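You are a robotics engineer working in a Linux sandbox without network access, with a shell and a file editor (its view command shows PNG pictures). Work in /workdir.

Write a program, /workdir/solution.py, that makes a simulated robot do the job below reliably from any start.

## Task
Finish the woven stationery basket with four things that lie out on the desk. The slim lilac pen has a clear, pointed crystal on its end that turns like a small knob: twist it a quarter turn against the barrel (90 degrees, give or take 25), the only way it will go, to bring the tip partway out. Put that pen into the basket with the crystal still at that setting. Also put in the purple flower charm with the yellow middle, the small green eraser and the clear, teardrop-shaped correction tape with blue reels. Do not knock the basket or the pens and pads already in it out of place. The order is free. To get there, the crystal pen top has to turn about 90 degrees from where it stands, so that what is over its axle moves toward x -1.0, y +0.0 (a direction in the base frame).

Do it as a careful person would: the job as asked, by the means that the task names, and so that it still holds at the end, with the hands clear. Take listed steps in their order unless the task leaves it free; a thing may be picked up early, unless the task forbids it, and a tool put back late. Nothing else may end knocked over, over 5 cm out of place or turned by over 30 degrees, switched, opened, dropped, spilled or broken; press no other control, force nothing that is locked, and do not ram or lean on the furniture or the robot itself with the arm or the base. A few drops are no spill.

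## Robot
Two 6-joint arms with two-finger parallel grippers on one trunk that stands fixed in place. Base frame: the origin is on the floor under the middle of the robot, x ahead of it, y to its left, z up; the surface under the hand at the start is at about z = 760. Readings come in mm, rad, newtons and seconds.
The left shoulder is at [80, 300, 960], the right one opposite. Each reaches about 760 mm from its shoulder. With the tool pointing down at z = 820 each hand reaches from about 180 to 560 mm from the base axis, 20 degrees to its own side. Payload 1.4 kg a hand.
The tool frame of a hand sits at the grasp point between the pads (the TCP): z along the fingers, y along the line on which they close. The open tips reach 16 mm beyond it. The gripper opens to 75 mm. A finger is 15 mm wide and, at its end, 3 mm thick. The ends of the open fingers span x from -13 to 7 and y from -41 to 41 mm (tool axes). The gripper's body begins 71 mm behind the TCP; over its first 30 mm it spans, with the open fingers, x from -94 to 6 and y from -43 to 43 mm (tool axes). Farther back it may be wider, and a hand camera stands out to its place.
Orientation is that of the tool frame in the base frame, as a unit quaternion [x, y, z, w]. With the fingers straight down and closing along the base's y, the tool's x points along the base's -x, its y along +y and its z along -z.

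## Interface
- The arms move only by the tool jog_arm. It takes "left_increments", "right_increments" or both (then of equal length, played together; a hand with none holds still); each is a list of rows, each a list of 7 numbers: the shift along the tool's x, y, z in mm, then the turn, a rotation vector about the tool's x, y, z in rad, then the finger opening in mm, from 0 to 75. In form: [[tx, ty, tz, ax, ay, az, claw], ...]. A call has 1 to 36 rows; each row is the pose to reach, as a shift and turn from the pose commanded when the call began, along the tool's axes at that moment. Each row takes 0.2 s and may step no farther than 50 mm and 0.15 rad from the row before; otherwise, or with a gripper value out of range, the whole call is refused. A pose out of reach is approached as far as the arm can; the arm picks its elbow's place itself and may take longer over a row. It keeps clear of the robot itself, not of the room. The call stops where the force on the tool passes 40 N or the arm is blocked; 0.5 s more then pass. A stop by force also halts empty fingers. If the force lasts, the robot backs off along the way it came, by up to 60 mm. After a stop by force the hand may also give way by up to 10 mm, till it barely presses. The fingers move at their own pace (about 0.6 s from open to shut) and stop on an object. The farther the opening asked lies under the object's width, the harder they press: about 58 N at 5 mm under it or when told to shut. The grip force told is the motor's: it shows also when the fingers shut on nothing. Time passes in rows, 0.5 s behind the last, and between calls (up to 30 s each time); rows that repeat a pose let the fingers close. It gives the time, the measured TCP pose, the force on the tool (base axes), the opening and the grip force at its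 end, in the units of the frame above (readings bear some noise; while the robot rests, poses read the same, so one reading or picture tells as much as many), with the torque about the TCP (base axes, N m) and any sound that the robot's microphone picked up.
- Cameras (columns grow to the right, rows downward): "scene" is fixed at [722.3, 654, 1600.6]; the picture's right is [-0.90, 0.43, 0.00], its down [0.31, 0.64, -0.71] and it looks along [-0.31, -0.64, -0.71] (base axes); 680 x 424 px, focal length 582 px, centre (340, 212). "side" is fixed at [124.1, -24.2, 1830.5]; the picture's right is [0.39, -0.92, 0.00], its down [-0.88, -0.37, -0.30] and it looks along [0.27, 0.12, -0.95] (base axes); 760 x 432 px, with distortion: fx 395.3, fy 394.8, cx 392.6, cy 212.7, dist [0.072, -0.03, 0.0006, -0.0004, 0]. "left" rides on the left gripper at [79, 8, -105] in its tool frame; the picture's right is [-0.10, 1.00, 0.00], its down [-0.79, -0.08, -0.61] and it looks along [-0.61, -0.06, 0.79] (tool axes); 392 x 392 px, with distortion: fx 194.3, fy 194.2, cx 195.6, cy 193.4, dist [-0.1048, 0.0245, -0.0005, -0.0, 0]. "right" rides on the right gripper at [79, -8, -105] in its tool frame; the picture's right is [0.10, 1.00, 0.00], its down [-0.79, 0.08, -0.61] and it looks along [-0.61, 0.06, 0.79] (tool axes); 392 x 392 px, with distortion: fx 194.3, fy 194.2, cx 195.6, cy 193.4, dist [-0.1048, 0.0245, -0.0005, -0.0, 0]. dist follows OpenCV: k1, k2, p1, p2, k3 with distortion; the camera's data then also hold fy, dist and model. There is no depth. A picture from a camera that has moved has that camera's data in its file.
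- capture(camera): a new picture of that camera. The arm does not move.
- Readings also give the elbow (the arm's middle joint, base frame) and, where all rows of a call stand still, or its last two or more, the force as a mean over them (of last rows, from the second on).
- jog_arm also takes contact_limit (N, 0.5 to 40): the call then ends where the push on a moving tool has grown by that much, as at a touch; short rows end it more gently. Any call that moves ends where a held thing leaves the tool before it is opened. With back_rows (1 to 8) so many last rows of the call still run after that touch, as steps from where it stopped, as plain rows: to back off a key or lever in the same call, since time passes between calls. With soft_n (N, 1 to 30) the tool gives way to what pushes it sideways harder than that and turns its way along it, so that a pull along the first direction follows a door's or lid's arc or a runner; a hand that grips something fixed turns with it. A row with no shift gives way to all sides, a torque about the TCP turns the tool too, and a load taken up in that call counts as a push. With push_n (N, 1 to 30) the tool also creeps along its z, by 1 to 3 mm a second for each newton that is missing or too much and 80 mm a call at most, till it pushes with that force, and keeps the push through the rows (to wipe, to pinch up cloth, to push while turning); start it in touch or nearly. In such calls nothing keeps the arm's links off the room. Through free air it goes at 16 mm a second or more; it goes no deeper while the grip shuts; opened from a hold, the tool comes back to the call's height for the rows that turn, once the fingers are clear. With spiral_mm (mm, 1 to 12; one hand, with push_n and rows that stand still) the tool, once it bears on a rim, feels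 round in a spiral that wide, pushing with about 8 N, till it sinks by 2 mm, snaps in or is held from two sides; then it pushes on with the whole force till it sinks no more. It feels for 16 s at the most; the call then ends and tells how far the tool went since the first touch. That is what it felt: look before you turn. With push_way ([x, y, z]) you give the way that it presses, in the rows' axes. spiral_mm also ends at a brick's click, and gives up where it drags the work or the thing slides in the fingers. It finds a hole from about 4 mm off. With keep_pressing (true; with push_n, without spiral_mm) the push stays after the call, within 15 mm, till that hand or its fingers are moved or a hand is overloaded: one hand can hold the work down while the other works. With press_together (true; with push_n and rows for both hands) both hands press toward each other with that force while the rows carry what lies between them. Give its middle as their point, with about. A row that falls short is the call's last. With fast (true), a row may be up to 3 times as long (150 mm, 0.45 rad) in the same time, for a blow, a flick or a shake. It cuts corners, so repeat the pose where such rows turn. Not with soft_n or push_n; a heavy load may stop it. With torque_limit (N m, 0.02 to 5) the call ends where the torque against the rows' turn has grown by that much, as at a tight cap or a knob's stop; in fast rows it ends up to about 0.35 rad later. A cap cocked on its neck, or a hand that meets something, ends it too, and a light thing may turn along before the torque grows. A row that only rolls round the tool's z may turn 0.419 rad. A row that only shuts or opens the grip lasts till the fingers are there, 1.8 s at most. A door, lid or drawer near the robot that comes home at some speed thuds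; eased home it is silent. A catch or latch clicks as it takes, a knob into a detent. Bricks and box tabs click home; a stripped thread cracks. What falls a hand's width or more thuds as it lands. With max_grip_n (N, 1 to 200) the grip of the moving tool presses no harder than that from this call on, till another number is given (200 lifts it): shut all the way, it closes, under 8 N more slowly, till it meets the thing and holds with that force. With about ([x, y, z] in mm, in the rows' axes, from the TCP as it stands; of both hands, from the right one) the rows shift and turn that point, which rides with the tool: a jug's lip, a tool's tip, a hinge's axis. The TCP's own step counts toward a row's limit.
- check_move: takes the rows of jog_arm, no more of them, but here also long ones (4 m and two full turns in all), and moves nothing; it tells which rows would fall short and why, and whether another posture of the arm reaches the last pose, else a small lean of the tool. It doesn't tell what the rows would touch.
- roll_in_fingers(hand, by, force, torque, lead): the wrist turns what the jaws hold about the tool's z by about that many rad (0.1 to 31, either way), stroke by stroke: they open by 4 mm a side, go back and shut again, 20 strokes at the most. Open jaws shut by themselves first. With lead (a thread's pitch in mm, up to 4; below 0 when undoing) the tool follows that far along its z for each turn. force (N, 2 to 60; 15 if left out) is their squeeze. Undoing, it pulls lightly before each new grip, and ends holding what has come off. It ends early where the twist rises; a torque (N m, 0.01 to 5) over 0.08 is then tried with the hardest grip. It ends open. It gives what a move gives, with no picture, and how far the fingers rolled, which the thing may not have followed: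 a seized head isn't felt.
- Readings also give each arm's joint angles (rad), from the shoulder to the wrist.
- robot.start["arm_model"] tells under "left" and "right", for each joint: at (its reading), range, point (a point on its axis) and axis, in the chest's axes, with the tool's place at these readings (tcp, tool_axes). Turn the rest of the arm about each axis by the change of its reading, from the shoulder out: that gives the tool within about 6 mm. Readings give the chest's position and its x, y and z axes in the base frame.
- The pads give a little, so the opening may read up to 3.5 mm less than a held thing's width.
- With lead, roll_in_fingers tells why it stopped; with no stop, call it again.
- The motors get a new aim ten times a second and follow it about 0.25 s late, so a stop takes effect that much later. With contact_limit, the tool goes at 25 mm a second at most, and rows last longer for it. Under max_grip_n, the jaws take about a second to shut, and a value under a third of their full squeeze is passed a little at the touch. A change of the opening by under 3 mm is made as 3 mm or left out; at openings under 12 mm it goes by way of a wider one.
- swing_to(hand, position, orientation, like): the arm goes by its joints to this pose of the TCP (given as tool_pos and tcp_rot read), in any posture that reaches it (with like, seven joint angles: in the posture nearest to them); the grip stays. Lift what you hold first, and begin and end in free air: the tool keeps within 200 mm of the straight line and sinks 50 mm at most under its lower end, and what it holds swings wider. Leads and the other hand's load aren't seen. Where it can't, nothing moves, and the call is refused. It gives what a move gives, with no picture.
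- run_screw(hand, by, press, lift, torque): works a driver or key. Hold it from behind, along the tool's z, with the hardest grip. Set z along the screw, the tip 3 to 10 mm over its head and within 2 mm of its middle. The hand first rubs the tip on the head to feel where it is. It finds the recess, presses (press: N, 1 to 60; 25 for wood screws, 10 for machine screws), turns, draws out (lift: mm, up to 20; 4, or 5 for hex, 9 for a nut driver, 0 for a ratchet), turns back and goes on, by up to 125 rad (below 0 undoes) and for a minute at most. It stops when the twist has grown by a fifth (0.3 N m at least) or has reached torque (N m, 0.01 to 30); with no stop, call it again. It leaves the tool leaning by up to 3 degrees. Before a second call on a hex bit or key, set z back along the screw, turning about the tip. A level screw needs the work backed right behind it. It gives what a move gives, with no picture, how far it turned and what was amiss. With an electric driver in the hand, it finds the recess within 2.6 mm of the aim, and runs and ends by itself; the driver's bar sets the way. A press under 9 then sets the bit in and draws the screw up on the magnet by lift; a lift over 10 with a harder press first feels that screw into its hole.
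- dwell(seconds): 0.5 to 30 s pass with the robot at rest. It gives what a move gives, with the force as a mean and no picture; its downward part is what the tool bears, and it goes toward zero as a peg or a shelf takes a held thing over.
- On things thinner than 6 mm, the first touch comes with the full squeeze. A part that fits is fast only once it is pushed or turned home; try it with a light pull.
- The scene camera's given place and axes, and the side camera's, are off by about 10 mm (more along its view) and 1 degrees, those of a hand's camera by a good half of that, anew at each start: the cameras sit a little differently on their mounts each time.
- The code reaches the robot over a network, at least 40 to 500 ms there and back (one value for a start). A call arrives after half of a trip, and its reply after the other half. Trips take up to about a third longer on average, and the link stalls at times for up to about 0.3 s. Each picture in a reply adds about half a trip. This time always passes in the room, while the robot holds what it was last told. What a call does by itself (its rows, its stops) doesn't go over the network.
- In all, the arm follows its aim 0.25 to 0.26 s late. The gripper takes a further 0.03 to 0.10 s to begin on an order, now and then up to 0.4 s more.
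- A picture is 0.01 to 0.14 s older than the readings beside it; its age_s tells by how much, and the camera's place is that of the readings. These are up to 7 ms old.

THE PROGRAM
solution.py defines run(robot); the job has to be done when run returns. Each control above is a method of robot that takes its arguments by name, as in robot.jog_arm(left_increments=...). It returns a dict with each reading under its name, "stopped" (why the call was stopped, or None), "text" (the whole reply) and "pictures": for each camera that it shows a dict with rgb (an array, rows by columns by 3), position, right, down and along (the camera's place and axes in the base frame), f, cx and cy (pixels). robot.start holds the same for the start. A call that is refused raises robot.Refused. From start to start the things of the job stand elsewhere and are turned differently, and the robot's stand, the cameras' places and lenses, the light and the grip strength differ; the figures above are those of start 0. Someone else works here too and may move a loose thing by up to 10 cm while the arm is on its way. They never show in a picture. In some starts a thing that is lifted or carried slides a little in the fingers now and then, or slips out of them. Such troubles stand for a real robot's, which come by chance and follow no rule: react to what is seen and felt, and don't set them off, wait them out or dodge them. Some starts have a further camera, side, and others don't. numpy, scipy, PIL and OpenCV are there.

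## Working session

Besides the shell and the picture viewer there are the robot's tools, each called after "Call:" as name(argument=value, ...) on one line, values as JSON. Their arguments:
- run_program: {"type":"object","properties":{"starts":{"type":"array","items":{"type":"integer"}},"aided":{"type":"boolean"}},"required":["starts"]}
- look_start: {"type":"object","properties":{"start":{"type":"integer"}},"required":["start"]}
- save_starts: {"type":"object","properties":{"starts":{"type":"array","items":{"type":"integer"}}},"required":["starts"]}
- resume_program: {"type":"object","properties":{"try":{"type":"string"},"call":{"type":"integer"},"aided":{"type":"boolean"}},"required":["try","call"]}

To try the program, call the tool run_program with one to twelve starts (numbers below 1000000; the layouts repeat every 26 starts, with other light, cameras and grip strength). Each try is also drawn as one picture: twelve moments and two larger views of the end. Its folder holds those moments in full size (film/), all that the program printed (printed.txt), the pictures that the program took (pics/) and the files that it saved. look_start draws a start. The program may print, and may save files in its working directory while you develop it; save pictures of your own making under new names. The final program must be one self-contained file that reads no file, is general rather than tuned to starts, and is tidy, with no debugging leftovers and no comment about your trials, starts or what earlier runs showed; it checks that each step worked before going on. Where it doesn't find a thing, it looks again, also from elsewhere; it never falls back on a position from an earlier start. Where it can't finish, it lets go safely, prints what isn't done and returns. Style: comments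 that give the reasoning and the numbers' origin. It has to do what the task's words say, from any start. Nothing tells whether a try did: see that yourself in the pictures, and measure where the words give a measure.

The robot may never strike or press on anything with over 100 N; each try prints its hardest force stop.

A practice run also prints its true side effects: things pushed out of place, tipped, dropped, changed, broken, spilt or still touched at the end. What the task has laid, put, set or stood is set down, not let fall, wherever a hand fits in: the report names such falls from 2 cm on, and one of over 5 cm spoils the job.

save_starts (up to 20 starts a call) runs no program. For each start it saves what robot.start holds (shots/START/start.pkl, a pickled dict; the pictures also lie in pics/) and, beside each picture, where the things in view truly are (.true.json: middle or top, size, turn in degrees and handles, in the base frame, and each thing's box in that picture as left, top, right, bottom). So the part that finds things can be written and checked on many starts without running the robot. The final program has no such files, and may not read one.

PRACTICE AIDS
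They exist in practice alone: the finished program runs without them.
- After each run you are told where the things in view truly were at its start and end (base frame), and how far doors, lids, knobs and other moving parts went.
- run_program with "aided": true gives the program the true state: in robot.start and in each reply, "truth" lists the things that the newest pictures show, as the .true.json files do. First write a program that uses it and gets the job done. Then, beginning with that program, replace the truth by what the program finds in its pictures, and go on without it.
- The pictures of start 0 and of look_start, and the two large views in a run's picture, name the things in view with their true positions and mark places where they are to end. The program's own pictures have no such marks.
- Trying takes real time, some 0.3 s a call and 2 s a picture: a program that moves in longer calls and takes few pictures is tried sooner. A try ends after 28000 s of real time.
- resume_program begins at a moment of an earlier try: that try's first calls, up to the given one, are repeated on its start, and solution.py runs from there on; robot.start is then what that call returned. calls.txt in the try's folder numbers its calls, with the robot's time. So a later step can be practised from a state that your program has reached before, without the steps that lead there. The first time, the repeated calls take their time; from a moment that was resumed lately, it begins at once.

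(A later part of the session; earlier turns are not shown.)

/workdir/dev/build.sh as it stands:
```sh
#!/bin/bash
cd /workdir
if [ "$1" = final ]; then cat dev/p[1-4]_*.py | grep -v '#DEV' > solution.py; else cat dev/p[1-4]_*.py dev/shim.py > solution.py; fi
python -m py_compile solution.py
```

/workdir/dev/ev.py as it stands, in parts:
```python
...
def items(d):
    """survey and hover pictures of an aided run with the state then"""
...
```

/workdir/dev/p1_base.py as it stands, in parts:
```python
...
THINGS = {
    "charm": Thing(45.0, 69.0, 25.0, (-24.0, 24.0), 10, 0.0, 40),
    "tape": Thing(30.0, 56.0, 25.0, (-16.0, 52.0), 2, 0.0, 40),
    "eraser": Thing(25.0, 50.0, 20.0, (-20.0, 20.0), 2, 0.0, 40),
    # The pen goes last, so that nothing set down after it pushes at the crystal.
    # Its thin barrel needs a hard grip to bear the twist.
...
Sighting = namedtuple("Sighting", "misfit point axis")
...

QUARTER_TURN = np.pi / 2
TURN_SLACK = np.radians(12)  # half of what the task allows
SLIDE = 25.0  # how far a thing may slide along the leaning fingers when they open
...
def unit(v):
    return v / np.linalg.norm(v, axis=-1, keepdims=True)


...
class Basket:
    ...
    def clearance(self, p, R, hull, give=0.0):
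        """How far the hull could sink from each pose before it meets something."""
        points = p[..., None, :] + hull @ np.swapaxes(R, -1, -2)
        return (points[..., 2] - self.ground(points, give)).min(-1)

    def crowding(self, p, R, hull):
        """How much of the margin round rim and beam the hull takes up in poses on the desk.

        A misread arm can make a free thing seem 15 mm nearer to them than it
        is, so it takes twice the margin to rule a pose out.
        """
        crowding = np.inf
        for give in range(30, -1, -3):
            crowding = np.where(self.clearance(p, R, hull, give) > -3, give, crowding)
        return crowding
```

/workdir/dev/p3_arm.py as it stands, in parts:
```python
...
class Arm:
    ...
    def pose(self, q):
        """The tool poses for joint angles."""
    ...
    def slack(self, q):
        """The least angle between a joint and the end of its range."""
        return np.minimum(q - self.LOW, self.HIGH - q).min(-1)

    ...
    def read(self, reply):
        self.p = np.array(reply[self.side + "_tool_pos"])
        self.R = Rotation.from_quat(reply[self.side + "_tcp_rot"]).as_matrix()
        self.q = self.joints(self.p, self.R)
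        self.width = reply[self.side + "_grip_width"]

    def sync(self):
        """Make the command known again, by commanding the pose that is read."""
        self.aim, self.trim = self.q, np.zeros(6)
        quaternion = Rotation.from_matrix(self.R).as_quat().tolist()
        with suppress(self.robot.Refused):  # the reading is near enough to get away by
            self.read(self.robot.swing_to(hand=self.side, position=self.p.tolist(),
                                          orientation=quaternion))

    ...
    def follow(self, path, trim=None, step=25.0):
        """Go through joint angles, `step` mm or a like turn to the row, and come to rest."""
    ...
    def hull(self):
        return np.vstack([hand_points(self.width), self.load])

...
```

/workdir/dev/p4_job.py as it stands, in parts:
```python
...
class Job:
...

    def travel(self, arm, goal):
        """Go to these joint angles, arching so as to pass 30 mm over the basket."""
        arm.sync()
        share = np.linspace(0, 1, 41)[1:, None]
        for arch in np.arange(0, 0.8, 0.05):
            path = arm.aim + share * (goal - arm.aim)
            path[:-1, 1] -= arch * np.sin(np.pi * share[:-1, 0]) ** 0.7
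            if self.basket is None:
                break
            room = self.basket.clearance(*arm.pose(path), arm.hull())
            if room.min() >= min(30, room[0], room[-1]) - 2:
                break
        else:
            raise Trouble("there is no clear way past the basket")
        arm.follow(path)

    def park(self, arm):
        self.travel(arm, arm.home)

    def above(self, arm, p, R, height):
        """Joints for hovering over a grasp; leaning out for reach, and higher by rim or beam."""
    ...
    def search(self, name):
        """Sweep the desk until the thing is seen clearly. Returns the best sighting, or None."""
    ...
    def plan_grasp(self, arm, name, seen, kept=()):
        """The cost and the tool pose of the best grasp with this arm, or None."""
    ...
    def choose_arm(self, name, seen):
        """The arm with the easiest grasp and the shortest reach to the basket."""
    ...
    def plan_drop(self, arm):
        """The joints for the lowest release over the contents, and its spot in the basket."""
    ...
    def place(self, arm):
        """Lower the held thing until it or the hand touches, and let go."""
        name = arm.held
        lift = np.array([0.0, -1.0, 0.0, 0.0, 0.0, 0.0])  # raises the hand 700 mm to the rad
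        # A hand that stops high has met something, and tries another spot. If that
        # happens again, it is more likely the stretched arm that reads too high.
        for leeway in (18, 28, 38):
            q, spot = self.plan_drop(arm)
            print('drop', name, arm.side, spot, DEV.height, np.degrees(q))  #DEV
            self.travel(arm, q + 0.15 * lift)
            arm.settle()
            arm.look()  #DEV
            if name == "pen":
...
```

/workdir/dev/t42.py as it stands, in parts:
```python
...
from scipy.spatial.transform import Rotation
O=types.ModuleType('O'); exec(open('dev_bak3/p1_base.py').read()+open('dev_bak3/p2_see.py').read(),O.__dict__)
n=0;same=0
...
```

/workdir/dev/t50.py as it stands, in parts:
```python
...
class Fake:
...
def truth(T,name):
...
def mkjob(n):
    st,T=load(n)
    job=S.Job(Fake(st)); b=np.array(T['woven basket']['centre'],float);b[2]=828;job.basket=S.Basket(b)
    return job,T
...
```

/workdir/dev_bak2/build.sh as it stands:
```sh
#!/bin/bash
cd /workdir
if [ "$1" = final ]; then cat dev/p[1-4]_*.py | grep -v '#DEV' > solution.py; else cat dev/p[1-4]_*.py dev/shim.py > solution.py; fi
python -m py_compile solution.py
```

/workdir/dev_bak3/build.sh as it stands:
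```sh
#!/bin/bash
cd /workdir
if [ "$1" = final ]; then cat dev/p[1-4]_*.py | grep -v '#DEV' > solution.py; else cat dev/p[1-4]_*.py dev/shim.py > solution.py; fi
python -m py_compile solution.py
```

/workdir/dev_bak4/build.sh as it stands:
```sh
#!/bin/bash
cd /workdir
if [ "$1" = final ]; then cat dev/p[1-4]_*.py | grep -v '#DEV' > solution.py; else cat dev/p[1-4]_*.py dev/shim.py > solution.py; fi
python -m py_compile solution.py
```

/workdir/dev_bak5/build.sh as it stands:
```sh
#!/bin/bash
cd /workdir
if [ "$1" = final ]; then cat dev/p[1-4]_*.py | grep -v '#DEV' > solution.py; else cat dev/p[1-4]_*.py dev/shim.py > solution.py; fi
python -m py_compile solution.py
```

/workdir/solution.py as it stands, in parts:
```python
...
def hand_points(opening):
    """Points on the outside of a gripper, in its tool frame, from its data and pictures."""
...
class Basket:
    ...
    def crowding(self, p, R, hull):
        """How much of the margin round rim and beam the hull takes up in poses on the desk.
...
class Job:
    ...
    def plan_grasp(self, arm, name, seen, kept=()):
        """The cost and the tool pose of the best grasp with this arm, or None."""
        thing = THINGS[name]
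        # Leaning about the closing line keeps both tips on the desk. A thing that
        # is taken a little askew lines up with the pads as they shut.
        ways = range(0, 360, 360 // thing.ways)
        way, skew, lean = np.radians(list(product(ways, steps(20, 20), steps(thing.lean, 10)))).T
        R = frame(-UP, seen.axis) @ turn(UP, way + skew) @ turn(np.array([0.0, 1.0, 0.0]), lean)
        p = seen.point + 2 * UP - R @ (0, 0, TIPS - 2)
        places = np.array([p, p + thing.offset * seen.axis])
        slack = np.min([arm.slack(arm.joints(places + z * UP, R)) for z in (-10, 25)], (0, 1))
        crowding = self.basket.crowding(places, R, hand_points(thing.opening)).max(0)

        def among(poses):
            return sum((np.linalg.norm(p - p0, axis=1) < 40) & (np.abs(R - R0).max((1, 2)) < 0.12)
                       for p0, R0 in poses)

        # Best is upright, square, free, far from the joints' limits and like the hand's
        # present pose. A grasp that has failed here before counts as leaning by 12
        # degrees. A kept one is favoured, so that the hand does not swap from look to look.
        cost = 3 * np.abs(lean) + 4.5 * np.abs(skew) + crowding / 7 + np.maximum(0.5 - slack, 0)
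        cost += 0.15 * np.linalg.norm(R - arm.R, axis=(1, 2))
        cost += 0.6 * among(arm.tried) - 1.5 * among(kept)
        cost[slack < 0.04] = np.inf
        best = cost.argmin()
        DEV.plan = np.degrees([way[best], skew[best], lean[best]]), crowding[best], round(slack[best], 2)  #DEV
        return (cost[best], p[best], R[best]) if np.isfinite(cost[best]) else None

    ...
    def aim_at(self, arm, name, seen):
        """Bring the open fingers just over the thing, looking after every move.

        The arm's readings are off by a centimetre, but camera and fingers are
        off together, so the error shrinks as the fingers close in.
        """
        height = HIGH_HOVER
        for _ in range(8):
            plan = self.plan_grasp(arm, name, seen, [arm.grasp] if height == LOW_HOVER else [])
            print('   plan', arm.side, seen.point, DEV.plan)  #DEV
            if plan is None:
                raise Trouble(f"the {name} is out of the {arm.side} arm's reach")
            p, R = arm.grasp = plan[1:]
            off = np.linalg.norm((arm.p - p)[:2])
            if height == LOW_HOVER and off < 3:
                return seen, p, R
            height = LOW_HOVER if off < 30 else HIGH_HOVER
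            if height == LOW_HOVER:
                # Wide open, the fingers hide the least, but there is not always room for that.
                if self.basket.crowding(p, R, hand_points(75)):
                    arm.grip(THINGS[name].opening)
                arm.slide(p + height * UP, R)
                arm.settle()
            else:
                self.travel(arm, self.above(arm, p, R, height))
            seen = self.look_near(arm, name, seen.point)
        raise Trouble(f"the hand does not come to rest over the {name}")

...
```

Call:
resume_program(try="031_start117", call=123, aided=true)

```text
start 117: the program ran to its end; ended at 335 s after 105 calls; force stops 0; side effects: none; picture: runs/034_start117/film.png
truly, at the start (base frame, mm): lilac crystal pen middle [280.0, -123.0, 764.0], turned 0.0 degrees; crystal pen top middle [281.0, -211.0, 766.0], turned to 0.0 degrees (shut 0.0, open 180.0); woven basket middle [633.0, -55.0, 809.0], turned -90.0 degrees; flower charm middle [395.0, 95.0, 766.0], turned 104.0 degrees; marbled eraser middle [386.0, 221.0, 765.0], turned 83.0 degrees; correction tape middle [247.0, -274.0, 766.0], turned -96.0 degrees; order pad middle [535.0, 290.0, 764.0], turned -86.0 degrees; correction tape takeup reel middle [249.0, -274.0, 765.0], turned to -0.0 degrees (shut 0.0, open 360.0); cream note card middle [490.0, 440.0, 761.0], turned -90.0 degrees; correction tape supply reel middle [230.0, -272.0, 765.0], turned to -0.0 degrees (shut 0.0, open 360.0); long marker cap middle [521.0, -118.0, 775.0], turned 83.0 degrees; floral pocket mirror middle [491.0, 105.0, 765.0], turned -130.0 degrees; green note card middle [590.0, 440.0, 761.0], turned -90.0 degrees; white pencil middle [575.0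, -113.0, 774.0], turned 83.0 degrees; empty tape core middle [650.0, -350.0, 767.0], turned -90.0 degrees; black twin marker middle [586.0, -126.0, 775.0], turned 83.0 degrees
truly, at the end (base frame, mm): lilac crystal pen middle [280.0, -123.0, 764.0], turned 0.0 degrees; crystal pen top middle [281.0, -211.0, 766.0], turned to 0.0 degrees (shut 0.0, open 180.0); woven basket middle [633.0, -55.0, 809.0], turned -90.0 degrees; flower charm middle [604.0, -32.0, 776.0], turned -105.0 degrees; marbled eraser middle [386.0, 221.0, 765.0], turned 83.0 degrees; correction tape middle [625.0, -50.0, 788.0], turned -157.0 degrees; cream note card middle [490.0, 440.0, 761.0], turned -90.0 degrees; order pad middle [535.0, 290.0, 764.0], turned -86.0 degrees; paper flower middle [540.0, 535.0, 760.0], turned -80.0 degrees; green note card middle [590.0, 440.0, 761.0], turned -90.0 degrees; ink pad lid middle [484.0, 630.0, 775.0], turned to -0.0 degrees (shut 0.0, open 178.0); ink pad middle [484.0, 630.0, 767.0], turned -90.0 degrees; empty tape core middle [650.0, -350.0, 767.0], turned -90.0 degrees; long marker cap middle [521.0, -118.0, 775.0], turned 83.0 degrees; floral pocket mirror middle [491.0, 105.0, 765.0], turned -130.0 degrees; label maker power key middle [687.0, -492.0, 801.0], slid to -0.0 (shut 0.0, open 2.0)
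truly, parts that move: crystal pen top turns from 0 (shut) to 180 (open) degrees: 0 at the start, 0 to 0 on the way, 0 at the end; correction tape takeup reel turns from 0 (shut) to 360 (open) degrees: -0 at the start, -0 to -0 on the way, 0 at the end; correction tape supply reel turns from 0 (shut) to 360 (open) degrees: -0 at the start, -0 to -0 on the way, 0 at the end; ink pad lid turns from 0 (shut) to 178 (open) degrees: -0 at the start, -0 to -0 on the way, -0 at the end; blue pocket notebook cover turns from 0 (shut) to 175 (open) degrees: -0 at the start, -0 to -0 on the way, -0 at the end; grey floral bag clip lever turns from 0 (shut) to 20 (open) degrees: -0 at the start, -0 to -0 on the way, -0 at the end; lemon print bag clip lever turns from 0 (shut) to 20 (open) degrees: -0 at the start, -0 to -0 on the way, -0 at the end; biscuit clip lever turns from 0 (shut) to 16 (open) degrees: -0 at the start, -0 to -0 on the way, -0 at the end
left shift [ -1.3   3.2 -11.7] [None, array([626. , -52.5, 828. ]), array([626. , -49.5, 828. ])]
right shift [11.7 -3.5 -4.1] [array([621.5, -67.5, 828. ]), array([629. , -52.5, 828. ]), None]
basket [622.2 -64.  828. ] [array([615.5, -81. , 828. ]), array([626., -51., 828.]), array([625.2, -60. , 828. ])] true [633. -55. 809.]
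search tape right 0.1 [ 215.3 -373.5  760. ]
   plan right [ 215.3 -373.5  760. ] (array([180.,   0.,  10.]), 0.0, 0.62)
look tape 0.0 0.03 off [-12.    6.7 100. ]
   plan right [ 217.3 -367.5  760. ] (array([180.,   0.,  10.]), 0.0, 0.61)
look tape 0.0 0.04 off [-1.   2.5 38.5]
   plan right [ 217.3 -364.5  760. ] (array([180.,   0.,  10.]), 0.0, 0.6)
look tape 0.0 0.11 off [-5.   1.3 36.8]
   plan right [ 218.3 -364.5  760. ] (array([180.,   0.,  10.]), 0.0, 0.6)
touched [ 222.  -368.   777.3] [ 2.2 -0.7 17.9]
gripped 31.0 [ 219.6 -368.4  777. ]
lifted 31.0 [ 214.9 -366.2  838.8] #83 true [ 219. -362.  827.] in tool [-1.5  6.  11.6] 
drop tape right (-10, 15) 14 [20.6 69.5 28.  62.1  5.1 96.7]
low [608.5 -32.1 815.4] [0.3 0.3 2.9] #89 true [614. -37. 803.] in tool [-7.8 -0.6 12.1] 
touched [610.3 -28.8 804.4] [4.9 4.7 3.6] #90 true [616. -33. 793.] in tool [-7.1 -0.1 11.4] 
PLACED tape right planned 14 moved [ 2. -2. -5.] rel [-15.  20. -21.]
Not done: the crystal is not at a quarter turn.
MOVED [('floral pen button', 4, 0)]
```

Call:
resume_program(try="031_start121", call=94, aided=true)

```text
start 121: the program ran to its end; ended at 259 s after 75 calls; force stops 0; side effects: flower charm was let fall 2 cm into its place; picture: runs/035_start121/film.png
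truly, at the start (base frame, mm): lilac crystal pen middle [380.0, -123.0, 764.0], turned 0.0 degrees; crystal pen top middle [381.0, -211.0, 766.0], turned to 0.0 degrees (shut 0.0, open 180.0); woven basket middle [733.0, -55.0, 809.0], turned -90.0 degrees; flower charm middle [355.0, 181.0, 766.0], turned -50.0 degrees; marbled eraser middle [502.0, 289.0, 765.0], turned -82.0 degrees; correction tape middle [531.0, -329.0, 766.0], turned 94.0 degrees; correction tape takeup reel middle [529.0, -329.0, 765.0], turned to -0.0 degrees (shut 0.0, open 360.0); correction tape supply reel middle [548.0, -328.0, 765.0], turned to -0.0 degrees (shut 0.0, open 360.0); order pad middle [635.0, 290.0, 764.0], turned -86.0 degrees; cream note card middle [590.0, 440.0, 761.0], turned -90.0 degrees; floral pocket mirror middle [591.0, 105.0, 765.0], turned -130.0 degrees; long marker cap middle [621.0, -118.0, 775.0], turned 83.0 degrees; green note card middle [690.0, 440.0, 761.0], turned -90.0 degrees; white pencil middle [675.0, -113.0, 774.0], turned 83.0 degrees; black twin marker middle [686.0, -126.0, 775.0], turned 83.0 degrees; paper flower middle [640.0, 535.0, 760.0], turned -80.0 degrees
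truly, at the end (base frame, mm): lilac crystal pen middle [380.0, -123.0, 764.0], turned 0.0 degrees; crystal pen top middle [381.0, -211.0, 766.0], turned to 0.0 degrees (shut 0.0, open 180.0); woven basket middle [733.0, -55.0, 809.0], turned -90.0 degrees; flower charm middle [702.0, -93.0, 782.0], turned -21.0 degrees; marbled eraser middle [502.0, 289.0, 765.0], turned -82.0 degrees; correction tape middle [761.0, -57.0, 782.0], turned -152.0 degrees; cream note card middle [590.0, 440.0, 761.0], turned -90.0 degrees; order pad middle [635.0, 290.0, 764.0], turned -86.0 degrees; paper flower middle [640.0, 535.0, 760.0], turned -80.0 degrees; ink pad lid middle [584.0, 630.0, 775.0], turned to -0.0 degrees (shut 0.0, open 178.0); ink pad middle [584.0, 630.0, 767.0], turned -90.0 degrees; green note card middle [690.0, 440.0, 761.0], turned -90.0 degrees; floral pocket mirror middle [591.0, 105.0, 765.0], turned -130.0 degrees; long marker cap middle [621.0, -118.0, 775.0], turned 83.0 degrees
truly, parts that move: crystal pen top turns from 0 (shut) to 180 (open) degrees: 0 at the start, 0 to 0 on the way, 0 at the end; correction tape takeup reel turns from 0 (shut) to 360 (open) degrees: -0 at the start, -0 to -0 on the way, 0 at the end; correction tape supply reel turns from 0 (shut) to 360 (open) degrees: -0 at the start, -0 to -0 on the way, 0 at the end; ink pad lid turns from 0 (shut) to 178 (open) degrees: -0 at the start, -0 to -0 on the way, -0 at the end; grey floral bag clip lever turns from 0 (shut) to 20 (open) degrees: -0 at the start, -0 to -0 on the way, -0 at the end; lemon print bag clip lever turns from 0 (shut) to 20 (open) degrees: -0 at the start, -0 to -0 on the way, -0 at the end; tie-dye memo pad cover turns from 0 (shut) to 190 (open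) degrees: -0 at the start, -0 to -0 on the way, -0 at the end; biscuit clip lever turns from 0 (shut) to 16 (open) degrees: -0 at the start, -0 to -0 on the way, -0 at the end
left shift [ -1.7  -4.4 -12.1] [array([756.5, -63. , 828. ]), array([764., -81., 828.]), array([773., -93., 828.])]
right shift [ 7.5  5.9 12.1] [array([722., -60., 828.]), array([741.5, -52.5, 828. ]), None]
basket [738.8 -74.2 828. ] [array([720.5, -85.5, 828. ]), array([764., -81., 828.]), array([731.8, -56.2, 828. ])] true [733. -55. 809.]
search tape right 0.11 [ 564.9 -253.   760. ]
   plan right [ 564.9 -253.   760. ] (array([  0.,   0., -10.]), 12.0, 0.29)
look tape 0.0 0.08 off [ 18.1   1.1 108.5]
   plan right [ 583.9 -250.   760. ] (array([  0.,   0., -20.]), 27.0, 0.52)
look tape 0.0 0.07 off [ 8.7  1.4 36.6]
   plan right [ 584.9 -249.   760. ] (array([  0.,   0., -20.]), 27.0, 0.48)
touched [ 583.4 -246.   779.4] [ 4.2 -1.8 19.2]
gripped 30.1 [ 580.1 -250.3  778.6]
lifted 29.4 [ 575.  -250.4  822.4] #52 true [ 573. -252.  798.] in tool [ 8.8 -1.3 22.8] 
drop tape right (-10, 15) 19 [ 20.   76.3  25.9  27.1  18.5 -76.6]
low [725.  -43.5 823.2] [2.5 2.7 4.1] #59 true [737. -47. 799.] in tool [16.8  9.7 19.1] 
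touched [732.3 -41.3 814.4] [12.6  5.9  9.1] #60 true [746. -45. 792.] in tool [17.1  8.4 18.5] 
PLACED tape right planned 19 moved [ 7.  3. -9.] rel [ 20.  13. -26.]
Not done: the crystal is not at a quarter turn.
MOVED []
```

```bash
cd /workdir && python - <<'E'
import sys; sys.path.insert(0,'dev'); from sub import sub
s=open('dev/p4_job.py').read()
a=s.index('    def travel(');b=s.index('    def park(')
s=s[:a]+'''    def travel(self, arm, goal):
        """Go to these joint angles, arching so as to pass 30 mm over the basket."""
        arm.sync()
        share, arches = np.linspace(0, 1, 41)[1:, None], np.arange(0, 0.8, 0.05)
        bow = np.sin(np.pi * share) ** 0.7 * LIFT
        paths = arm.aim + share * (goal - arm.aim) + np.multiply.outer(arches, bow)
        cost = 200 * arches  # a higher arch has to gain 10 mm in all over the one before
        if self.basket:
            cost += np.maximum(30 - self.basket.clearance(*arm.pose(paths), arm.hull()), 0).sum(1)
        DEV.arch = arches[cost.argmin()]  #DEV
        arm.follow(paths[cost.argmin()])

'''+s[b:]
s=s.replace('''        lift = np.array([0.0, -1.0, 0.0, 0.0, 0.0, 0.0])  # raises the hand 700 mm to the rad
''','').replace(' * lift',' * LIFT')
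open('dev/p4_job.py','w').write(s)
sub('p1_base.py','''QUARTER_TURN = np.pi / 2
''','''# A turn of the shoulder that raises the hand; over the basket by 700 mm to the rad.
LIFT = np.array([0.0, -1.0, 0.0, 0.0, 0.0, 0.0])

QUARTER_TURN = np.pi / 2
''')
sub('p1_base.py','''        A misread arm can make a free thing seem 15 mm nearer to them than it
        is, so it takes twice the margin to rule a pose out.
''','''        Misread arms can make a free thing seem 20 mm nearer to them than it
        is, so a pose is only ruled out that far beyond the margin.
''')
sub('p1_base.py','range(30, -1, -3)','range(36, -1, -3)')
E
grep -n -i "lift" dev/p4_job.py; dev/build.sh; cd dev; cat > t57.py <<'E'
from t50 import *
import types, collections
S.DEV=Fake(None)
def old(job,arm,a,goal):
    share=np.linspace(0,1,41)[1:,None]
    for arch in np.arange(0,0.8,0.05):
        path=a+share*(goal-a);path[:-1,1]-=arch*np.sin(np.pi*share[:-1,0])**0.7
        room=job.basket.clearance(*arm.pose(path),arm.hull())
        if room.min()>=min(30,room[0],room[-1])-2: return arch,room
    return -1,room
res=collections.defaultdict(collections.Counter)
def both(job,arm,a,goal,tag):
    arm.sync=lambda:None;arm.aim=a;out=[];arm.follow=lambda p:out.append(p)
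    job.travel(arm,goal);o,room=old(job,arm,a,goal)
    r=job.basket.clearance(*arm.pose(out[0]),arm.hull())
    res[tag][round((S.DEV.arch-o)/0.05)]+=1
    if r.min()<22 or abs(S.DEV.arch-o)>0.11: print(tag,n,'old',round(o,2),room.min().round(),'new',round(S.DEV.arch,2),r.min().round(),r.argmin(),r[:6].round(),'slack',arm.slack(out[0]).min().round(2))
    assert np.abs(out[0][-1]-goal).max()<1e-6
for n in range(26):
    job,T=mkjob(n)
    for name in THINGS:
        try: seen=Sighting(0,*truth(T,name))
        except KeyError: continue
        arm=job.choose_arm(name,seen);c,p,R=job.plan_grasp(arm,name,seen)
        arm.width=75;arm.load=np.zeros((0,3))
        both(job,arm,arm.home,job.above(arm,p,R,85),'to grasp')
        arm.held=name;arm.width=THINGS[name].width
        arm.load=np.outer(np.linspace(*THINGS[name].ends,9),unit(seen.axis@R*(1,0,1)))+(0,0,10)
        q,spot=job.plan_drop(arm)
        if name!='pen': both(job,arm,job.above(arm,p,R,70)-0.03*LIFT,q+0.15*LIFT,'to drop')
        arm.load=np.zeros((0,3));both(job,arm,q+0.19*LIFT,arm.home,'home')
for k in res: print(k,sorted(res[k].items()))
E
python t57.py
```

```text
19:        bow = np.sin(np.pi * share) ** 0.7 * LIFT
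211:        print('lifted', arm.width, arm.p, DEV.held(arm))  #DEV
345:            self.travel(arm, q + 0.15 * LIFT)
351:                arm.follow(np.linspace(arm.aim, q + 0.06 * LIFT, 10))
353:            arm.follow(np.linspace(arm.aim, q + 0.02 * LIFT, 10), step=12)
360:            arm.follow(np.linspace(arm.aim, q + 0.15 * LIFT, 10))
371:        arm.follow(np.linspace(arm.aim, arm.aim + 0.13 * LIFT, 10))
to grasp [(-1, 1), (0, 103)]
to drop [(-1, 7), (0, 71)]
home [(0, 104)]
```

```bash
cd /workdir && python - <<'E'
import sys; sys.path.insert(0,'dev'); from sub import sub
sub('p4_job.py','pass 30 mm over','pass 35 mm over')
sub('p4_job.py','np.maximum(30 - self.basket','np.maximum(35 - self.basket')
E
dev/build.sh; (cd dev; python t57.py); grep -H "^PLACED" runs/0{2[0-3],30,32}*/printed.txt | python -c "
import sys,re
R=[]
for l in sys.stdin:
    m=re.search(r'runs/(\S+)/printed.txt:PLACED (\w+) (\w+) planned (-?\d+) moved \[(.*?)\]',l)
    if m:
        v=[float(x) for x in m[5].split()]
        R.append((int(m[4]),v[2],m[2],m[3],m[1]))
import numpy as np
for lo,hi in ((0,20),(20,30),(30,40),(40,70)):
    for k in ('charm','tape','eraser','pen'):
        z=[int(-r[1]) for r in R if lo<=r[0]<hi and r[2]==k and r[1]==r[1]]
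        if z: print(lo,hi,k,sorted(z))
"
```

```text
to grasp [(0, 104)]
to drop [(0, 72), (1, 6)]
home [(0, 104)]
0 20 charm [8, 11, 12, 13, 13, 18]
0 20 tape [2, 4, 4, 7, 9, 12, 13, 14, 17, 18, 18, 19, 20, 21, 24, 25]
0 20 eraser [2, 4, 4, 6, 6, 7, 7, 9, 10, 11, 11, 14]
0 20 pen [1, 4]
20 30 charm [10, 12, 15, 16, 17, 18, 18, 18, 18, 18, 20, 20, 21, 21, 21, 22, 23, 23, 25]
20 30 tape [11, 18, 20, 22, 23, 23, 23, 23, 24]
20 30 eraser [1, 7, 8, 9, 9, 10, 10, 11, 12, 12, 13]
20 30 pen [-2, -1, 2, 7, 13]
30 40 charm [22]
30 40 tape [8, 11]
30 40 eraser [11, 14]
30 40 pen [-3, -2, 0, 2, 3, 4, 6, 14]
40 70 charm [23]
40 70 eraser [4, 12]
40 70 pen [4, 9, 12, 13, 15, 15, 16, 19, 21, 22, 24, 27]
```

```bash
cd /workdir && dev/build.sh && python - <<'E'
s=open('solution.py').read()
s=s.replace('4.5 * np.abs(skew)','-4.5 * np.abs(skew)').replace('if self.basket.crowding(p, R, hand_points(75)):','if True:')
open('solution.py','w').write(s)
E
grep -n "skew)" solution.py
```

```text
674:        R = frame(-UP, seen.axis) @ turn(UP, way + skew) @ turn(np.array([0.0, 1.0, 0.0]), lean)
687:        cost = 3 * np.abs(lean) + -4.5 * np.abs(skew) + crowding / 7 + np.maximum(0.5 - slack, 0)
```

Call:
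run_program(starts=[1,8,22], aided=true)

```text
start 1: the program ran to its end; ended at 506 s after 320 calls; force stops 0; side effects: none; picture: runs/036_start1/film.png
truly, at the start (base frame, mm): lilac crystal pen middle [380.0, -123.0, 764.0], turned 0.0 degrees; crystal pen top middle [381.0, -211.0, 766.0], turned to 0.0 degrees (shut 0.0, open 180.0); woven basket middle [733.0, -55.0, 809.0], turned -90.0 degrees; flower charm middle [346.0, 139.0, 766.0], turned -50.0 degrees; marbled eraser middle [368.0, 222.0, 765.0], turned -150.0 degrees; correction tape middle [378.0, -339.0, 766.0], turned 71.0 degrees; correction tape takeup reel middle [376.0, -338.0, 765.0], turned to -0.0 degrees (shut 0.0, open 360.0); correction tape supply reel middle [394.0, -345.0, 765.0], turned to -0.0 degrees (shut 0.0, open 360.0); order pad middle [635.0, 290.0, 764.0], turned -86.0 degrees; cream note card middle [590.0, 440.0, 761.0], turned -90.0 degrees; floral pocket mirror middle [591.0, 105.0, 765.0], turned -130.0 degrees; long marker cap middle [621.0, -118.0, 775.0], turned 83.0 degrees; white pencil middle [675.0, -113.0, 774.0], turned 83.0 degrees; green note card middle [690.0, 440.0, 761.0], turned -90.0 degrees; black twin marker middle [686.0, -126.0, 775.0], turned 83.0 degrees; paper flower middle [640.0, 535.0, 760.0], turned -80.0 degrees
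truly, at the end (base frame, mm): lilac crystal pen middle [661.0, -84.0, 785.0], turned 49.0 degrees; crystal pen top middle [727.0, -141.0, 785.0], turned to 90.3 degrees (shut 0.0, open 180.0); woven basket middle [733.0, -55.0, 809.0], turned -90.0 degrees; flower charm middle [711.0, -94.0, 779.0], turned -32.0 degrees; marbled eraser middle [695.0, -66.0, 788.0], turned -45.0 degrees; correction tape middle [754.0, -37.0, 784.0], turned -171.0 degrees; cream note card middle [590.0, 440.0, 761.0], turned -90.0 degrees; order pad middle [635.0, 290.0, 764.0], turned -86.0 degrees; ink pad lid middle [584.0, 630.0, 775.0], turned to -0.0 degrees (shut 0.0, open 178.0); paper flower middle [640.0, 535.0, 760.0], turned -80.0 degrees; ink pad middle [584.0, 630.0, 767.0], turned -90.0 degrees; green note card middle [690.0, 440.0, 761.0], turned -90.0 degrees; floral pocket mirror middle [591.0, 105.0, 765.0], turned -130.0 degrees; long marker cap middle [621.0, -119.0, 775.0], turned 83.0 degrees
truly, parts that move: crystal pen top turns from 0 (shut) to 180 (open) degrees: 0 at the start, 0 to 90.3 on the way, 90.3 at the end; correction tape takeup reel turns from 0 (shut) to 360 (open) degrees: -0 at the start, -0 to -0 on the way, -0 at the end; correction tape supply reel turns from 0 (shut) to 360 (open) degrees: -0 at the start, -0 to -0 on the way, -0 at the end; ink pad lid turns from 0 (shut) to 178 (open) degrees: -0 at the start, -0 to -0 on the way, -0 at the end; grey floral bag clip lever turns from 0 (shut) to 20 (open) degrees: -0 at the start, -0 to -0 on the way, -0 at the end; lemon print bag clip lever turns from 0 (shut) to 20 (open) degrees: -0 at the start, -0 to -0 on the way, -0 at the end; floral pen button slides from 0 (shut) to 5 (open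) mm: -0 at the start, -0 to -0 on the way, -0 at the end; rainbow pocket notebook cover turns from 0 (shut) to 175 (open) degrees: -0 at the start, -0 to -0 on the way, -0 at the end
[ 382.4 -149.8  760. ] (array([180., -20.,   0.]), 0.0, 0.46)
look pen 0.0 None off None
look pen 0.5 0.05 off [ -3.2 -22.1  38.4]
   plan right [ 381.9 -147.1  760. ] (array([180., -20.,   0.]), 0.0, 0.45)
look pen 0.0 None off None
look pen 0.5 0.04 off [ -4.5 -20.5  38.5]
   plan right [ 381.6 -146.7  760. ] (array([180., -20.,   0.]), 0.0, 0.45)
look pen 0.0 None off None
look pen 0.5 0.04 off [ -5.6 -19.8  38.6]
   plan right [ 382.  -147.7  760. ] (array([180., -20.,   0.]), 0.0, 0.45)
look pen 0.0 None off None
look pen 0.5 0.04 off [ -6.3 -20.2  38.5]
Trouble: the hand does not come to rest over the pen.
search pen right 1.72 [ 385.8 -206.6  760. ]
search pen right 0.04 [ 385.2 -146.8  760. ]
   plan right [ 385.2 -146.8  760. ] (array([ 0., 20.,  0.]), 0.0, 0.73)
look pen 0.0 0.01 off [ -5.9   6.2 103.7]
   plan right [ 380.5 -140.6  760. ] (array([ 0., 20.,  0.]), 0.0, 0.73)
look pen 0.0 0.02 off [ 1.5  0.8 37.3]
   plan right [ 378.5 -142.   760. ] (array([ 0., 20.,  0.]), 0.0, 0.74)
touched [ 381.1 -124.4  776.7] [17.4 -4.  16.7]
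gripped 6.3 [ 385.7 -124.   776. ]
lifted 6.3 [ 380.9 -126.5  827.5] #221 true [ 384. -126.  814.] in tool [-1.8 -2.6 13.5] 
   ends [array([89. , -0.9, 12. ])]
presented right 1.0 grip 39.018620207732326 #225 true [394. -81. 843.] in tool [-3.7  2.9  8.6] 
   strips [1, 1, 1, 1] best (4, -0.9145138643582944)
pen at [ 3.3 -7.8 -3.4] [ 0.4 -2.1  1. ] vs true [ 2.3  1.7 -1.2]
   strips [1, 1, 1] best (3, -2.7117961091801805)
pen at [ 0.4 -0.3 -0.8] [0.4 0.  0. ] vs true [ 1.8  2.1 -1.1]
before (array([378.5, -39.4, 938.2]), array([-0.1,  0.4,  0.9]), 0.1)
closed 10.8 (array([379.7, -40.4, 938.3]), array([-0.1,  0.4,  0.9]), 0.0)
twisted 22 10.8 (array([378.5, -40.8, 942.4]), array([-0.1,  0.4,  0.9]), 20.5)
twisted 46 10.8 (array([378.5, -40.8, 942.4]), array([-0.1,  0.4,  0.9]), 43.8)
twisted 69 10.8 (array([379.6, -39.8, 943.4]), array([-0.1,  0.4,  0.9]), 66.7)
twisted 93 10.8 (array([379.7, -40.7, 940.4]), array([-0.1,  0.4,  0.9]), 90.3)
drop pen right (-60, -60) 40 [  22.2   63.7   35.2   56.4    4.  -110.5]
low [650.8 -92.4 839.9] [ 1.7 -0.3  4. ] #277 true [652. -88. 824.] in tool [-4.1  3.3 15.7] 
touched [659.  -87.7 806.5] [ 12.3   5.4 -17.3] #279 true [662. -85. 792.] in tool [-1.7  3.3 14.6] 
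PLACED pen right planned 40 moved [-1.  2. -6.] rel [-72. -29. -24.]
MOVED [('white pencil', 2, 0), ('teal highlighter', 17, 3), ('floral click pen', 8, 1), ('teal highlighter cap', 18, 3), ('floral pen button', 7, 0)]

start 8: the program ran to its end; ended at 478 s after 290 calls; force stops 0; side effects: none; picture: runs/036_start8/film.png
truly, at the start (base frame, mm): lilac crystal pen middle [330.0, -73.0, 764.0], turned 0.0 degrees; crystal pen top middle [331.0, -161.0, 766.0], turned to 0.0 degrees (shut 0.0, open 180.0); woven basket middle [683.0, -5.0, 809.0], turned -90.0 degrees; flower charm middle [387.0, 87.0, 766.0], turned -113.0 degrees; marbled eraser middle [308.0, 364.0, 765.0], turned 39.0 degrees; correction tape middle [275.0, -277.0, 766.0], turned -136.0 degrees; correction tape takeup reel middle [276.0, -278.0, 765.0], turned to -0.0 degrees (shut 0.0, open 360.0); correction tape supply reel middle [263.0, -265.0, 765.0], turned to -0.0 degrees (shut 0.0, open 360.0); order pad middle [585.0, 340.0, 764.0], turned -86.0 degrees; floral pocket mirror middle [541.0, 155.0, 765.0], turned -130.0 degrees; cream note card middle [540.0, 490.0, 761.0], turned -90.0 degrees; grey floral bag clip lever middle [570.0, 68.0, 781.0], turned to -0.0 degrees (shut 0.0, open 20.0); long marker cap middle [571.0, -68.0, 775.0], turned 83.0 degrees; grey floral bag clip middle [572.0, 70.0, 775.0], turned -55.0 degrees; empty tape core middle [700.0, -300.0, 767.0], turned -90.0 degrees; pink flower magnet middle [638.0, 98.0, 783.0], turned -90.0 degrees
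truly, at the end (base frame, mm): lilac crystal pen middle [613.0, -89.0, 784.0], turned -7.0 degrees; crystal pen top middle [619.0, -2.0, 787.0], turned to 90.4 degrees (shut 0.0, open 180.0); woven basket middle [683.0, -5.0, 809.0], turned -90.0 degrees; flower charm middle [669.0, -57.0, 782.0], turned -15.0 degrees; marbled eraser middle [653.0, -13.0, 786.0], turned 135.0 degrees; correction tape middle [694.0, 15.0, 781.0], turned -159.0 degrees; cream note card middle [540.0, 490.0, 761.0], turned -90.0 degrees; order pad middle [585.0, 340.0, 764.0], turned -86.0 degrees; paper flower middle [590.0, 585.0, 760.0], turned -80.0 degrees; floral pocket mirror middle [541.0, 155.0, 765.0], turned -130.0 degrees; green note card middle [640.0, 490.0, 761.0], turned -90.0 degrees; ink pad lid middle [534.0, 680.0, 775.0], turned to -0.0 degrees (shut 0.0, open 178.0); ink pad middle [534.0, 680.0, 767.0], turned -90.0 degrees; blue card offcut middle [610.0, -620.0, 760.0], turned -28.0 degrees; empty tape core middle [700.0, -300.0, 767.0], turned -90.0 degrees; label maker power key middle [737.0, -442.0, 801.0], slid to -0.0 (shut 0.0, open 2.0)
truly, parts that move: crystal pen top turns from 0 (shut) to 180 (open) degrees: 0 at the start, 0 to 90.4 on the way, 90.4 at the end; correction tape takeup reel turns from 0 (shut) to 360 (open) degrees: -0 at the start, -0 to -0 on the way, 0 at the end; correction tape supply reel turns from 0 (shut) to 360 (open) degrees: -0 at the start, -0 to -0 on the way, 0 at the end; grey floral bag clip lever turns from 0 (shut) to 20 (open) degrees: -0 at the start, -0 to -0 on the way, -0 at the end; ink pad lid turns from 0 (shut) to 178 (open) degrees: -0 at the start, -0 to -0 on the way, -0 at the end; lemon print bag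 clip lever turns from 0 (shut) to 20 (open) degrees: -0 at the start, -0 to -0 on the way, -0 at the end; biscuit clip lever turns from 0 (shut) to 16 (open) degrees: -0 at the start, -0 to -0 on the way, -0 at the end; tie-dye memo pad cover turns from 0 (shut) to 190 (open) degrees: -0 at the start, -0 to -0 on the way, -0 at the end
8)
look eraser 0.0 0.02 off [ 3.  -0.8 99.4]
   plan left [306.6 365.8 760. ] (array([  0., -20.,   0.]), 0.0, 0.79)
look eraser 0.0 0.03 off [ 2.1  1.3 38.1]
   plan left [305.1 367.2 760. ] (array([  0., -20.,   0.]), 0.0, 0.78)
touched [308.2 367.5 775. ] [ 3.  -1.5 15. ]
gripped 29.9 [307.1 365.9 774.8]
lifted 29.9 [301.9 364.2 833.8] #158 true [303. 363. 823.] in tool [-1.5 -0.6 10.8] 
drop eraser left (-50, 0) 16 [-26.1  73.1  22.   56.4   5.6 -96.2]
low [632.  -11.3 829.8] [ 3.  -1.7 14.8] #165 true [637.  -9. 815.] in tool [-3.3  4.4 14.8] 
touched [638.8 -15.  808.1] [12.5 -6.7  5.6] #167 true [645. -14. 795.] in tool [-2.6  2.7 14. ] 
PLACED eraser left planned 16 moved [ 6.  0. -9.] rel [-31.  -9. -23.]
search pen right 0.07 [337.7 -88.6 760. ]
   plan right [337.7 -88.6 760. ] (array([ 0., 20.,  0.]), 0.0, 0.74)
look pen 0.0 0.02 off [  2.   10.7 103.5]
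   plan right [325.5 -87.1 760. ] (array([ 0., 20.,  0.]), 0.0, 0.76)
look pen 0.0 0.01 off [ 1.2 -0.5 38. ]
   plan right [325.6 -88.  760. ] (array([ 0., 20.,  0.]), 0.0, 0.76)
touched [327.  -69.5 777.5] [17.7 -5.6 17.5]
gripped 6.2 [323.4 -69.2 777.1]
lifted 6.2 [320.1 -73.1 828.9] #197 true [324. -77. 815.] in tool [ 1.7 -5.4 13.8] 
   ends [array([94. , -0.2, 12. ])]
presented right 1.0 grip 33.98783043832455 #200 true [333. -75. 841.] in tool [-2.2 -0.6 15. ] 
   strips [1, 1, 1, 1] best (4, -1.182051295409022)
pen at [-5.4 -3.9 -9.7] [-2.6  2.8 -1.9] vs true [-5.8 -1.3 -2.5]
   strips [1, 1, 1] best (3, -1.343933631062286)
pen at [-1.   0.9  0.1] [0.3 0.1 0. ] vs true [-4.1 -1.7 -3.3]
before (array([314.9, -27.3, 932.6]), array([-0.2,  0.5,  0.9]), 0.2)
closed 10.9 (array([316. , -27.2, 932.6]), array([-0.2,  0.5,  0.9]), 0.0)
twisted 22 10.9 (array([316. , -27.5, 935.7]), array([-0.2,  0.4,  0.9]), 20.8)
twisted 46 10.7 (array([316. , -27.5, 936.7]), array([-0.2,  0.4,  0.9]), 43.9)
twisted 69 10.7 (array([316.2, -27.5, 937.8]), array([-0.1,  0.4,  0.9]), 66.8)
twisted 93 10.7 (array([316.2, -27.3, 934.7]), array([-0.1,  0.5,  0.9]), 90.3)
drop pen right (-30, -45) 37 [ 16.   67.8  27.   64.2  -1.  112.7]
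low [646.8 -91.9 828.1] [ 0.5  1.2 -3.4] #248 true [649. -93. 812.] in tool [-2.9 -3.4 15.7] 
touched [648.9 -92.3 813.3] [ 5.2  1.5 -6.2] #249 true [651. -92. 798.] in tool [-1.4 -3.6 14.9] 
PLACED pen right planned 37 moved [-38.   3. -14.] rel [-70. -84. -25.]
MOVED [('floral click pen', 8, 1), ('teal highlighter', 6, 1), ('teal highlighter cap', 4, 1), ('floral pen button', 9, 0)]

start 22: the program ran to its end; ended at 512 s after 289 calls; force stops 0; side effects: none; picture: runs/036_start22/film.png
truly, at the start (base frame, mm): lilac crystal pen middle [380.0, -73.0, 764.0], turned 0.0 degrees; crystal pen top middle [381.0, -161.0, 766.0], turned to 0.0 degrees (shut 0.0, open 180.0); woven basket middle [733.0, -5.0, 809.0], turned -90.0 degrees; flower charm middle [372.0, 41.0, 766.0], turned 18.0 degrees; marbled eraser middle [371.0, 227.0, 765.0], turned 7.0 degrees; correction tape middle [452.0, -236.0, 766.0], turned -48.0 degrees; correction tape supply reel middle [440.0, -247.0, 765.0], turned to -0.0 degrees (shut 0.0, open 360.0); correction tape takeup reel middle [454.0, -235.0, 765.0], turned to -0.0 degrees (shut 0.0, open 360.0); floral pocket mirror middle [591.0, 155.0, 765.0], turned -130.0 degrees; order pad middle [635.0, 340.0, 764.0], turned -86.0 degrees; cream note card middle [590.0, 490.0, 761.0], turned -90.0 degrees; long marker cap middle [621.0, -68.0, 775.0], turned 83.0 degrees; grey floral bag clip lever middle [620.0, 68.0, 781.0], turned to -0.0 degrees (shut 0.0, open 20.0); grey floral bag clip middle [622.0, 70.0, 775.0], turned -55.0 degrees; empty tape core middle [750.0, -300.0, 767.0], turned -90.0 degrees; lemon print bag clip lever middle [627.0, 32.0, 781.0], turned to -0.0 degrees (shut 0.0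, open 20.0)
truly, at the end (base frame, mm): lilac crystal pen middle [646.0, -33.0, 777.0], turned -122.0 degrees; crystal pen top middle [718.0, -82.0, 786.0], turned to 85.8 degrees (shut 0.0, open 180.0); woven basket middle [733.0, -5.0, 809.0], turned -90.0 degrees; flower charm middle [713.0, -48.0, 781.0], turned 75.0 degrees; marbled eraser middle [696.0, -20.0, 788.0], turned 158.0 degrees; correction tape middle [751.0, 19.0, 780.0], turned -163.0 degrees; cream note card middle [590.0, 490.0, 761.0], turned -90.0 degrees; order pad middle [635.0, 340.0, 764.0], turned -86.0 degrees; paper flower middle [640.0, 585.0, 760.0], turned -80.0 degrees; floral pocket mirror middle [591.0, 155.0, 765.0], turned -130.0 degrees; ink pad lid middle [584.0, 680.0, 775.0], turned to -0.0 degrees (shut 0.0, open 178.0); green note card middle [690.0, 490.0, 761.0], turned -90.0 degrees; ink pad middle [584.0, 680.0, 767.0], turned -90.0 degrees; blue card offcut middle [660.0, -620.0, 760.0], turned -28.0 degrees
truly, parts that move: crystal pen top turns from 0 (shut) to 180 (open) degrees: 0 at the start, 0 to 85.8 on the way, 85.8 at the end; correction tape supply reel turns from 0 (shut) to 360 (open) degrees: -0 at the start, -0.5 to -0 on the way, -0.5 at the end; correction tape takeup reel turns from 0 (shut) to 360 (open) degrees: -0 at the start, -0 to -0 on the way, 0 at the end; grey floral bag clip lever turns from 0 (shut) to 20 (open) degrees: -0 at the start, -0 to -0 on the way, -0 at the end; lemon print bag clip lever turns from 0 (shut) to 20 (open) degrees: -0 at the start, -0 to -0 on the way, -0 at the end; ink pad lid turns from 0 (shut) to 178 (open) degrees: -0 at the start, -0 to -0 on the way, -0 at the end; tie-dye memo pad cover turns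 from 0 (shut) to 190 (open) degrees: -0 at the start, -0 to -0 on the way, -0 at the end; floral pen button slides from 0 (shut) to 5 (open) mm: -0 at the start, -0 to -0 on the way, -0 at the end
fted 26.1 [357.5 235.5 832.2] #149 true [364. 227. 822.] in tool [-10.8   0.5  10.1] 
drop eraser left (-50, -15) 20 [-25.4  74.6  24.2  41.    8.8 -92.2]
low [672.6 -11.6 820. ] [ 0.4 -1.2  0.9] #156 true [677. -13. 823.] in tool [-0.3 -5.4  0.9] 
touched [683.6 -17.5 790.5] [ 14.   -8.4 -15.3] #158 true [687. -20. 796.] in tool [ 0.9 -6.8 -1. ] 
PLACED eraser left planned 20 moved [ 8.  0. -8.] rel [-37. -16. -21.]
search pen right 0.11 [395.2 -86.7 760. ]
   plan right [395.2 -86.7 760. ] (array([ 0., 20.,  0.]), 0.0, 0.62)
look pen 0.0 0.03 off [-13.   18.4 104.4]
   plan right [380.9 -71.2 760. ] (array([ 0., 20.,  0.]), 0.0, 0.62)
look pen 0.0 0.03 off [ 5.9  4.8 38.8]
   plan right [375.4 -73.8 760. ] (array([ 0., 20.,  0.]), 0.0, 0.64)
look pen 0.0 0.03 off [-0.1 -1.  36.7]
   plan right [376.1 -73.7 760. ] (array([ 0., 20.,  0.]), 0.0, 0.64)
touched [379.3 -55.4 776.4] [18.5 -3.1 16.2]
gripped 6.2 [382.  -55.7 776.1]
lifted 6.2 [377.7 -59.3 824.8] #196 true [382. -78. 811.] in tool [ 15.8 -10.3  14.2] 
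   ends [array([94. , -0.6, 12.1])]
presented right 1.0 grip 33.98146884807974 #200 true [387. -75. 840.] in tool [-2.8  8.8 13.5] 
   strips [1, 1, 1, 1] best (4, -1.691589765780361)
pen at [ 12.9  19.4 -27.4] [ 9.3  6.4 -3.2] vs true [15.7 -1.   3.5]
   strips [1, 1, 1] best (3, -5.65085843212422)
pen at [ 7.  -1.2  7. ] [ 0.9 -0.  -0. ] vs true [ 9.1  4.9 -3.9]
before (array([382.1, -18.8, 929. ]), array([-0. ,  0.5,  0.8]), 0.1)
closed 11.4 (array([383.3, -20. , 929.1]), array([-0. ,  0.5,  0.8]), -0.0)
twisted 22 11.2 (array([382.1, -20. , 931.2]), array([-0. ,  0.5,  0.9]), 19.3)
twisted 45 10.9 (array([383.2, -21.2, 932.2]), array([-0. ,  0.5,  0.9]), 39.0)
twisted 69 10.9 (array([384.3, -21.2, 932.2]), array([-0. ,  0.5,  0.9]), 62.3)
twisted 92 10.9 (array([384.4, -21.2, 931.2]), array([-0. ,  0.5,  0.9]), 85.7)
drop pen right (-60, -60) 45 [  27.8   68.5   24.7   62.1    3.7 -109.9]
low [636.8 -28.8 838. ] [ 0.6  1.8 -3.2] #247 true [637. -43. 807.] in tool [ 6.6 22.9 24.4] 
touched [639.  -28.5 825.3] [ 5.   3.3 -3.7] #248 true [640. -42. 796.] in tool [ 6.8 21.5 23. ] 
PLACED pen right planned 45 moved [  5.   8. -19.] rel [-87. -28. -32.]
MOVED [('long marker cap', 3, 0), ('black twin marker', 3, 0), ('pink flower magnet', 4, 1), ('yellow flower magnet', 3, 1), ('teal highlighter', 5, 1), ('floral click pen', 5, 0), ('teal highlighter cap', 7, 1), ('floral pen button', 5, 0), ('floral washi tape', 6, 4), ('mint sticky note pad', 4, 2)]
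```

```bash
cd /workdir && for n in 1 8 22; do echo == $n; grep -E "^look|Trouble|gripped" runs/036_start$n/printed.txt | cut -c1-48 | paste -sd'|' | fold -w 230; done
```

```text
== 1
look charm 0.0 0.02 off [  7.2   8.2 104.2]|look charm 0.0 0.04 off [-1.3  2.1 39.1]|gripped 44.4 [346.6 137.7 775.8]|look tape 0.0 0.09 off [  0.5   7.1 102.4]|look tape 0.0 0.12 off [ 0.7  1.1 37.8]|gripped 31.5 [ 393.7 -348.2  
775. ]|look eraser 0.0 0.04 off [ 14.    0.1 105.1]|look eraser 0.0 0.05 off [ 0.7 -0.  38.3]|gripped 29.4 [363.1 218.6 775.5]|look pen 0.0 0.03 off [  3.9  -3.1 105.8]|look pen 0.0 1.03 off [-51.2  30.5  38. ]|look pen 0.5 0.05 o
ff [ -8.8 -21.2  37.4]|look pen 0.0 1.24 off [-46.   28.9  36. ]|look pen 0.5 0.03 off [ -6.1 -20.5  38.1]|look pen 0.0 1.8 off [-45.6  31.1  38.4]|look pen 0.5 0.06 off [ -4.  -21.4  38.3]|look pen 0.0 None off None|look pen 0.5 
0.05 off [ -3.2 -22.1  38.4]|look pen 0.0 None off None|look pen 0.5 0.04 off [ -4.5 -20.5  38.5]|look pen 0.0 None off None|look pen 0.5 0.04 off [ -5.6 -19.8  38.6]|look pen 0.0 None off None|look pen 0.5 0.04 off [ -6.3 -20.2  
38.5]|Trouble: the hand does not come to rest over the|look pen 0.0 0.01 off [ -5.9   6.2 103.7]|look pen 0.0 0.02 off [ 1.5  0.8 37.3]|gripped 6.3 [ 385.7 -124.   776. ]
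== 8
look charm 0.0 0.01 off [  7.3  -2.8 103.6]|look charm 0.0 0.01 off [ 0.9 -0.4 38.1]|gripped 45.5 [386.   76.9 776.6]|look tape 0.0 0.02 off [  8.3   1.  101.7]|look tape 0.0 0.05 off [-0.6 -1.6 37.2]|gripped 29.9 [ 265.9 -261.5  
775.7]|look eraser 0.0 0.02 off [ 3.  -0.8 99.4]|look eraser 0.0 0.03 off [ 2.1  1.3 38.1]|gripped 29.9 [307.1 365.9 774.8]|look pen 0.0 0.02 off [  2.   10.7 103.5]|look pen 0.0 0.01 off [ 1.2 -0.5 38. ]|gripped 6.2 [323.4 -69.2 
777.1]
== 22
look charm 0.0 0.02 off [ -7.8   6.1 102.8]|look charm 0.0 0.06 off [-5.2  1.3 38.9]|look charm 0.0 0.04 off [-0.9  0.5 38.4]|gripped 44.6 [370.2  47.4 777.2]|look tape 0.0 0.03 off [  3.7  19.4 104.9]|look tape 0.0 0.03 off [ 7.1
  0.3 37.7]|look tape 0.0 0.03 off [ 0.   0.8 38. ]|gripped 32.6 [ 447.3 -238.   775.1]|look eraser 0.0 0.04 off [ 21.3   9.6 104.4]|look eraser 0.0 0.06 off [ 1.2  8.1 39.2]|look eraser 0.0 0.07 off [-1.4  0.7 37.7]|gripped 27.4 
[363.1 233.4 774. ]|look pen 0.0 0.03 off [-13.   18.4 104.4]|look pen 0.0 0.03 off [ 5.9  4.8 38.8]|look pen 0.0 0.03 off [-0.1 -1.  36.7]|gripped 6.2 [382.  -55.7 776.1]
```

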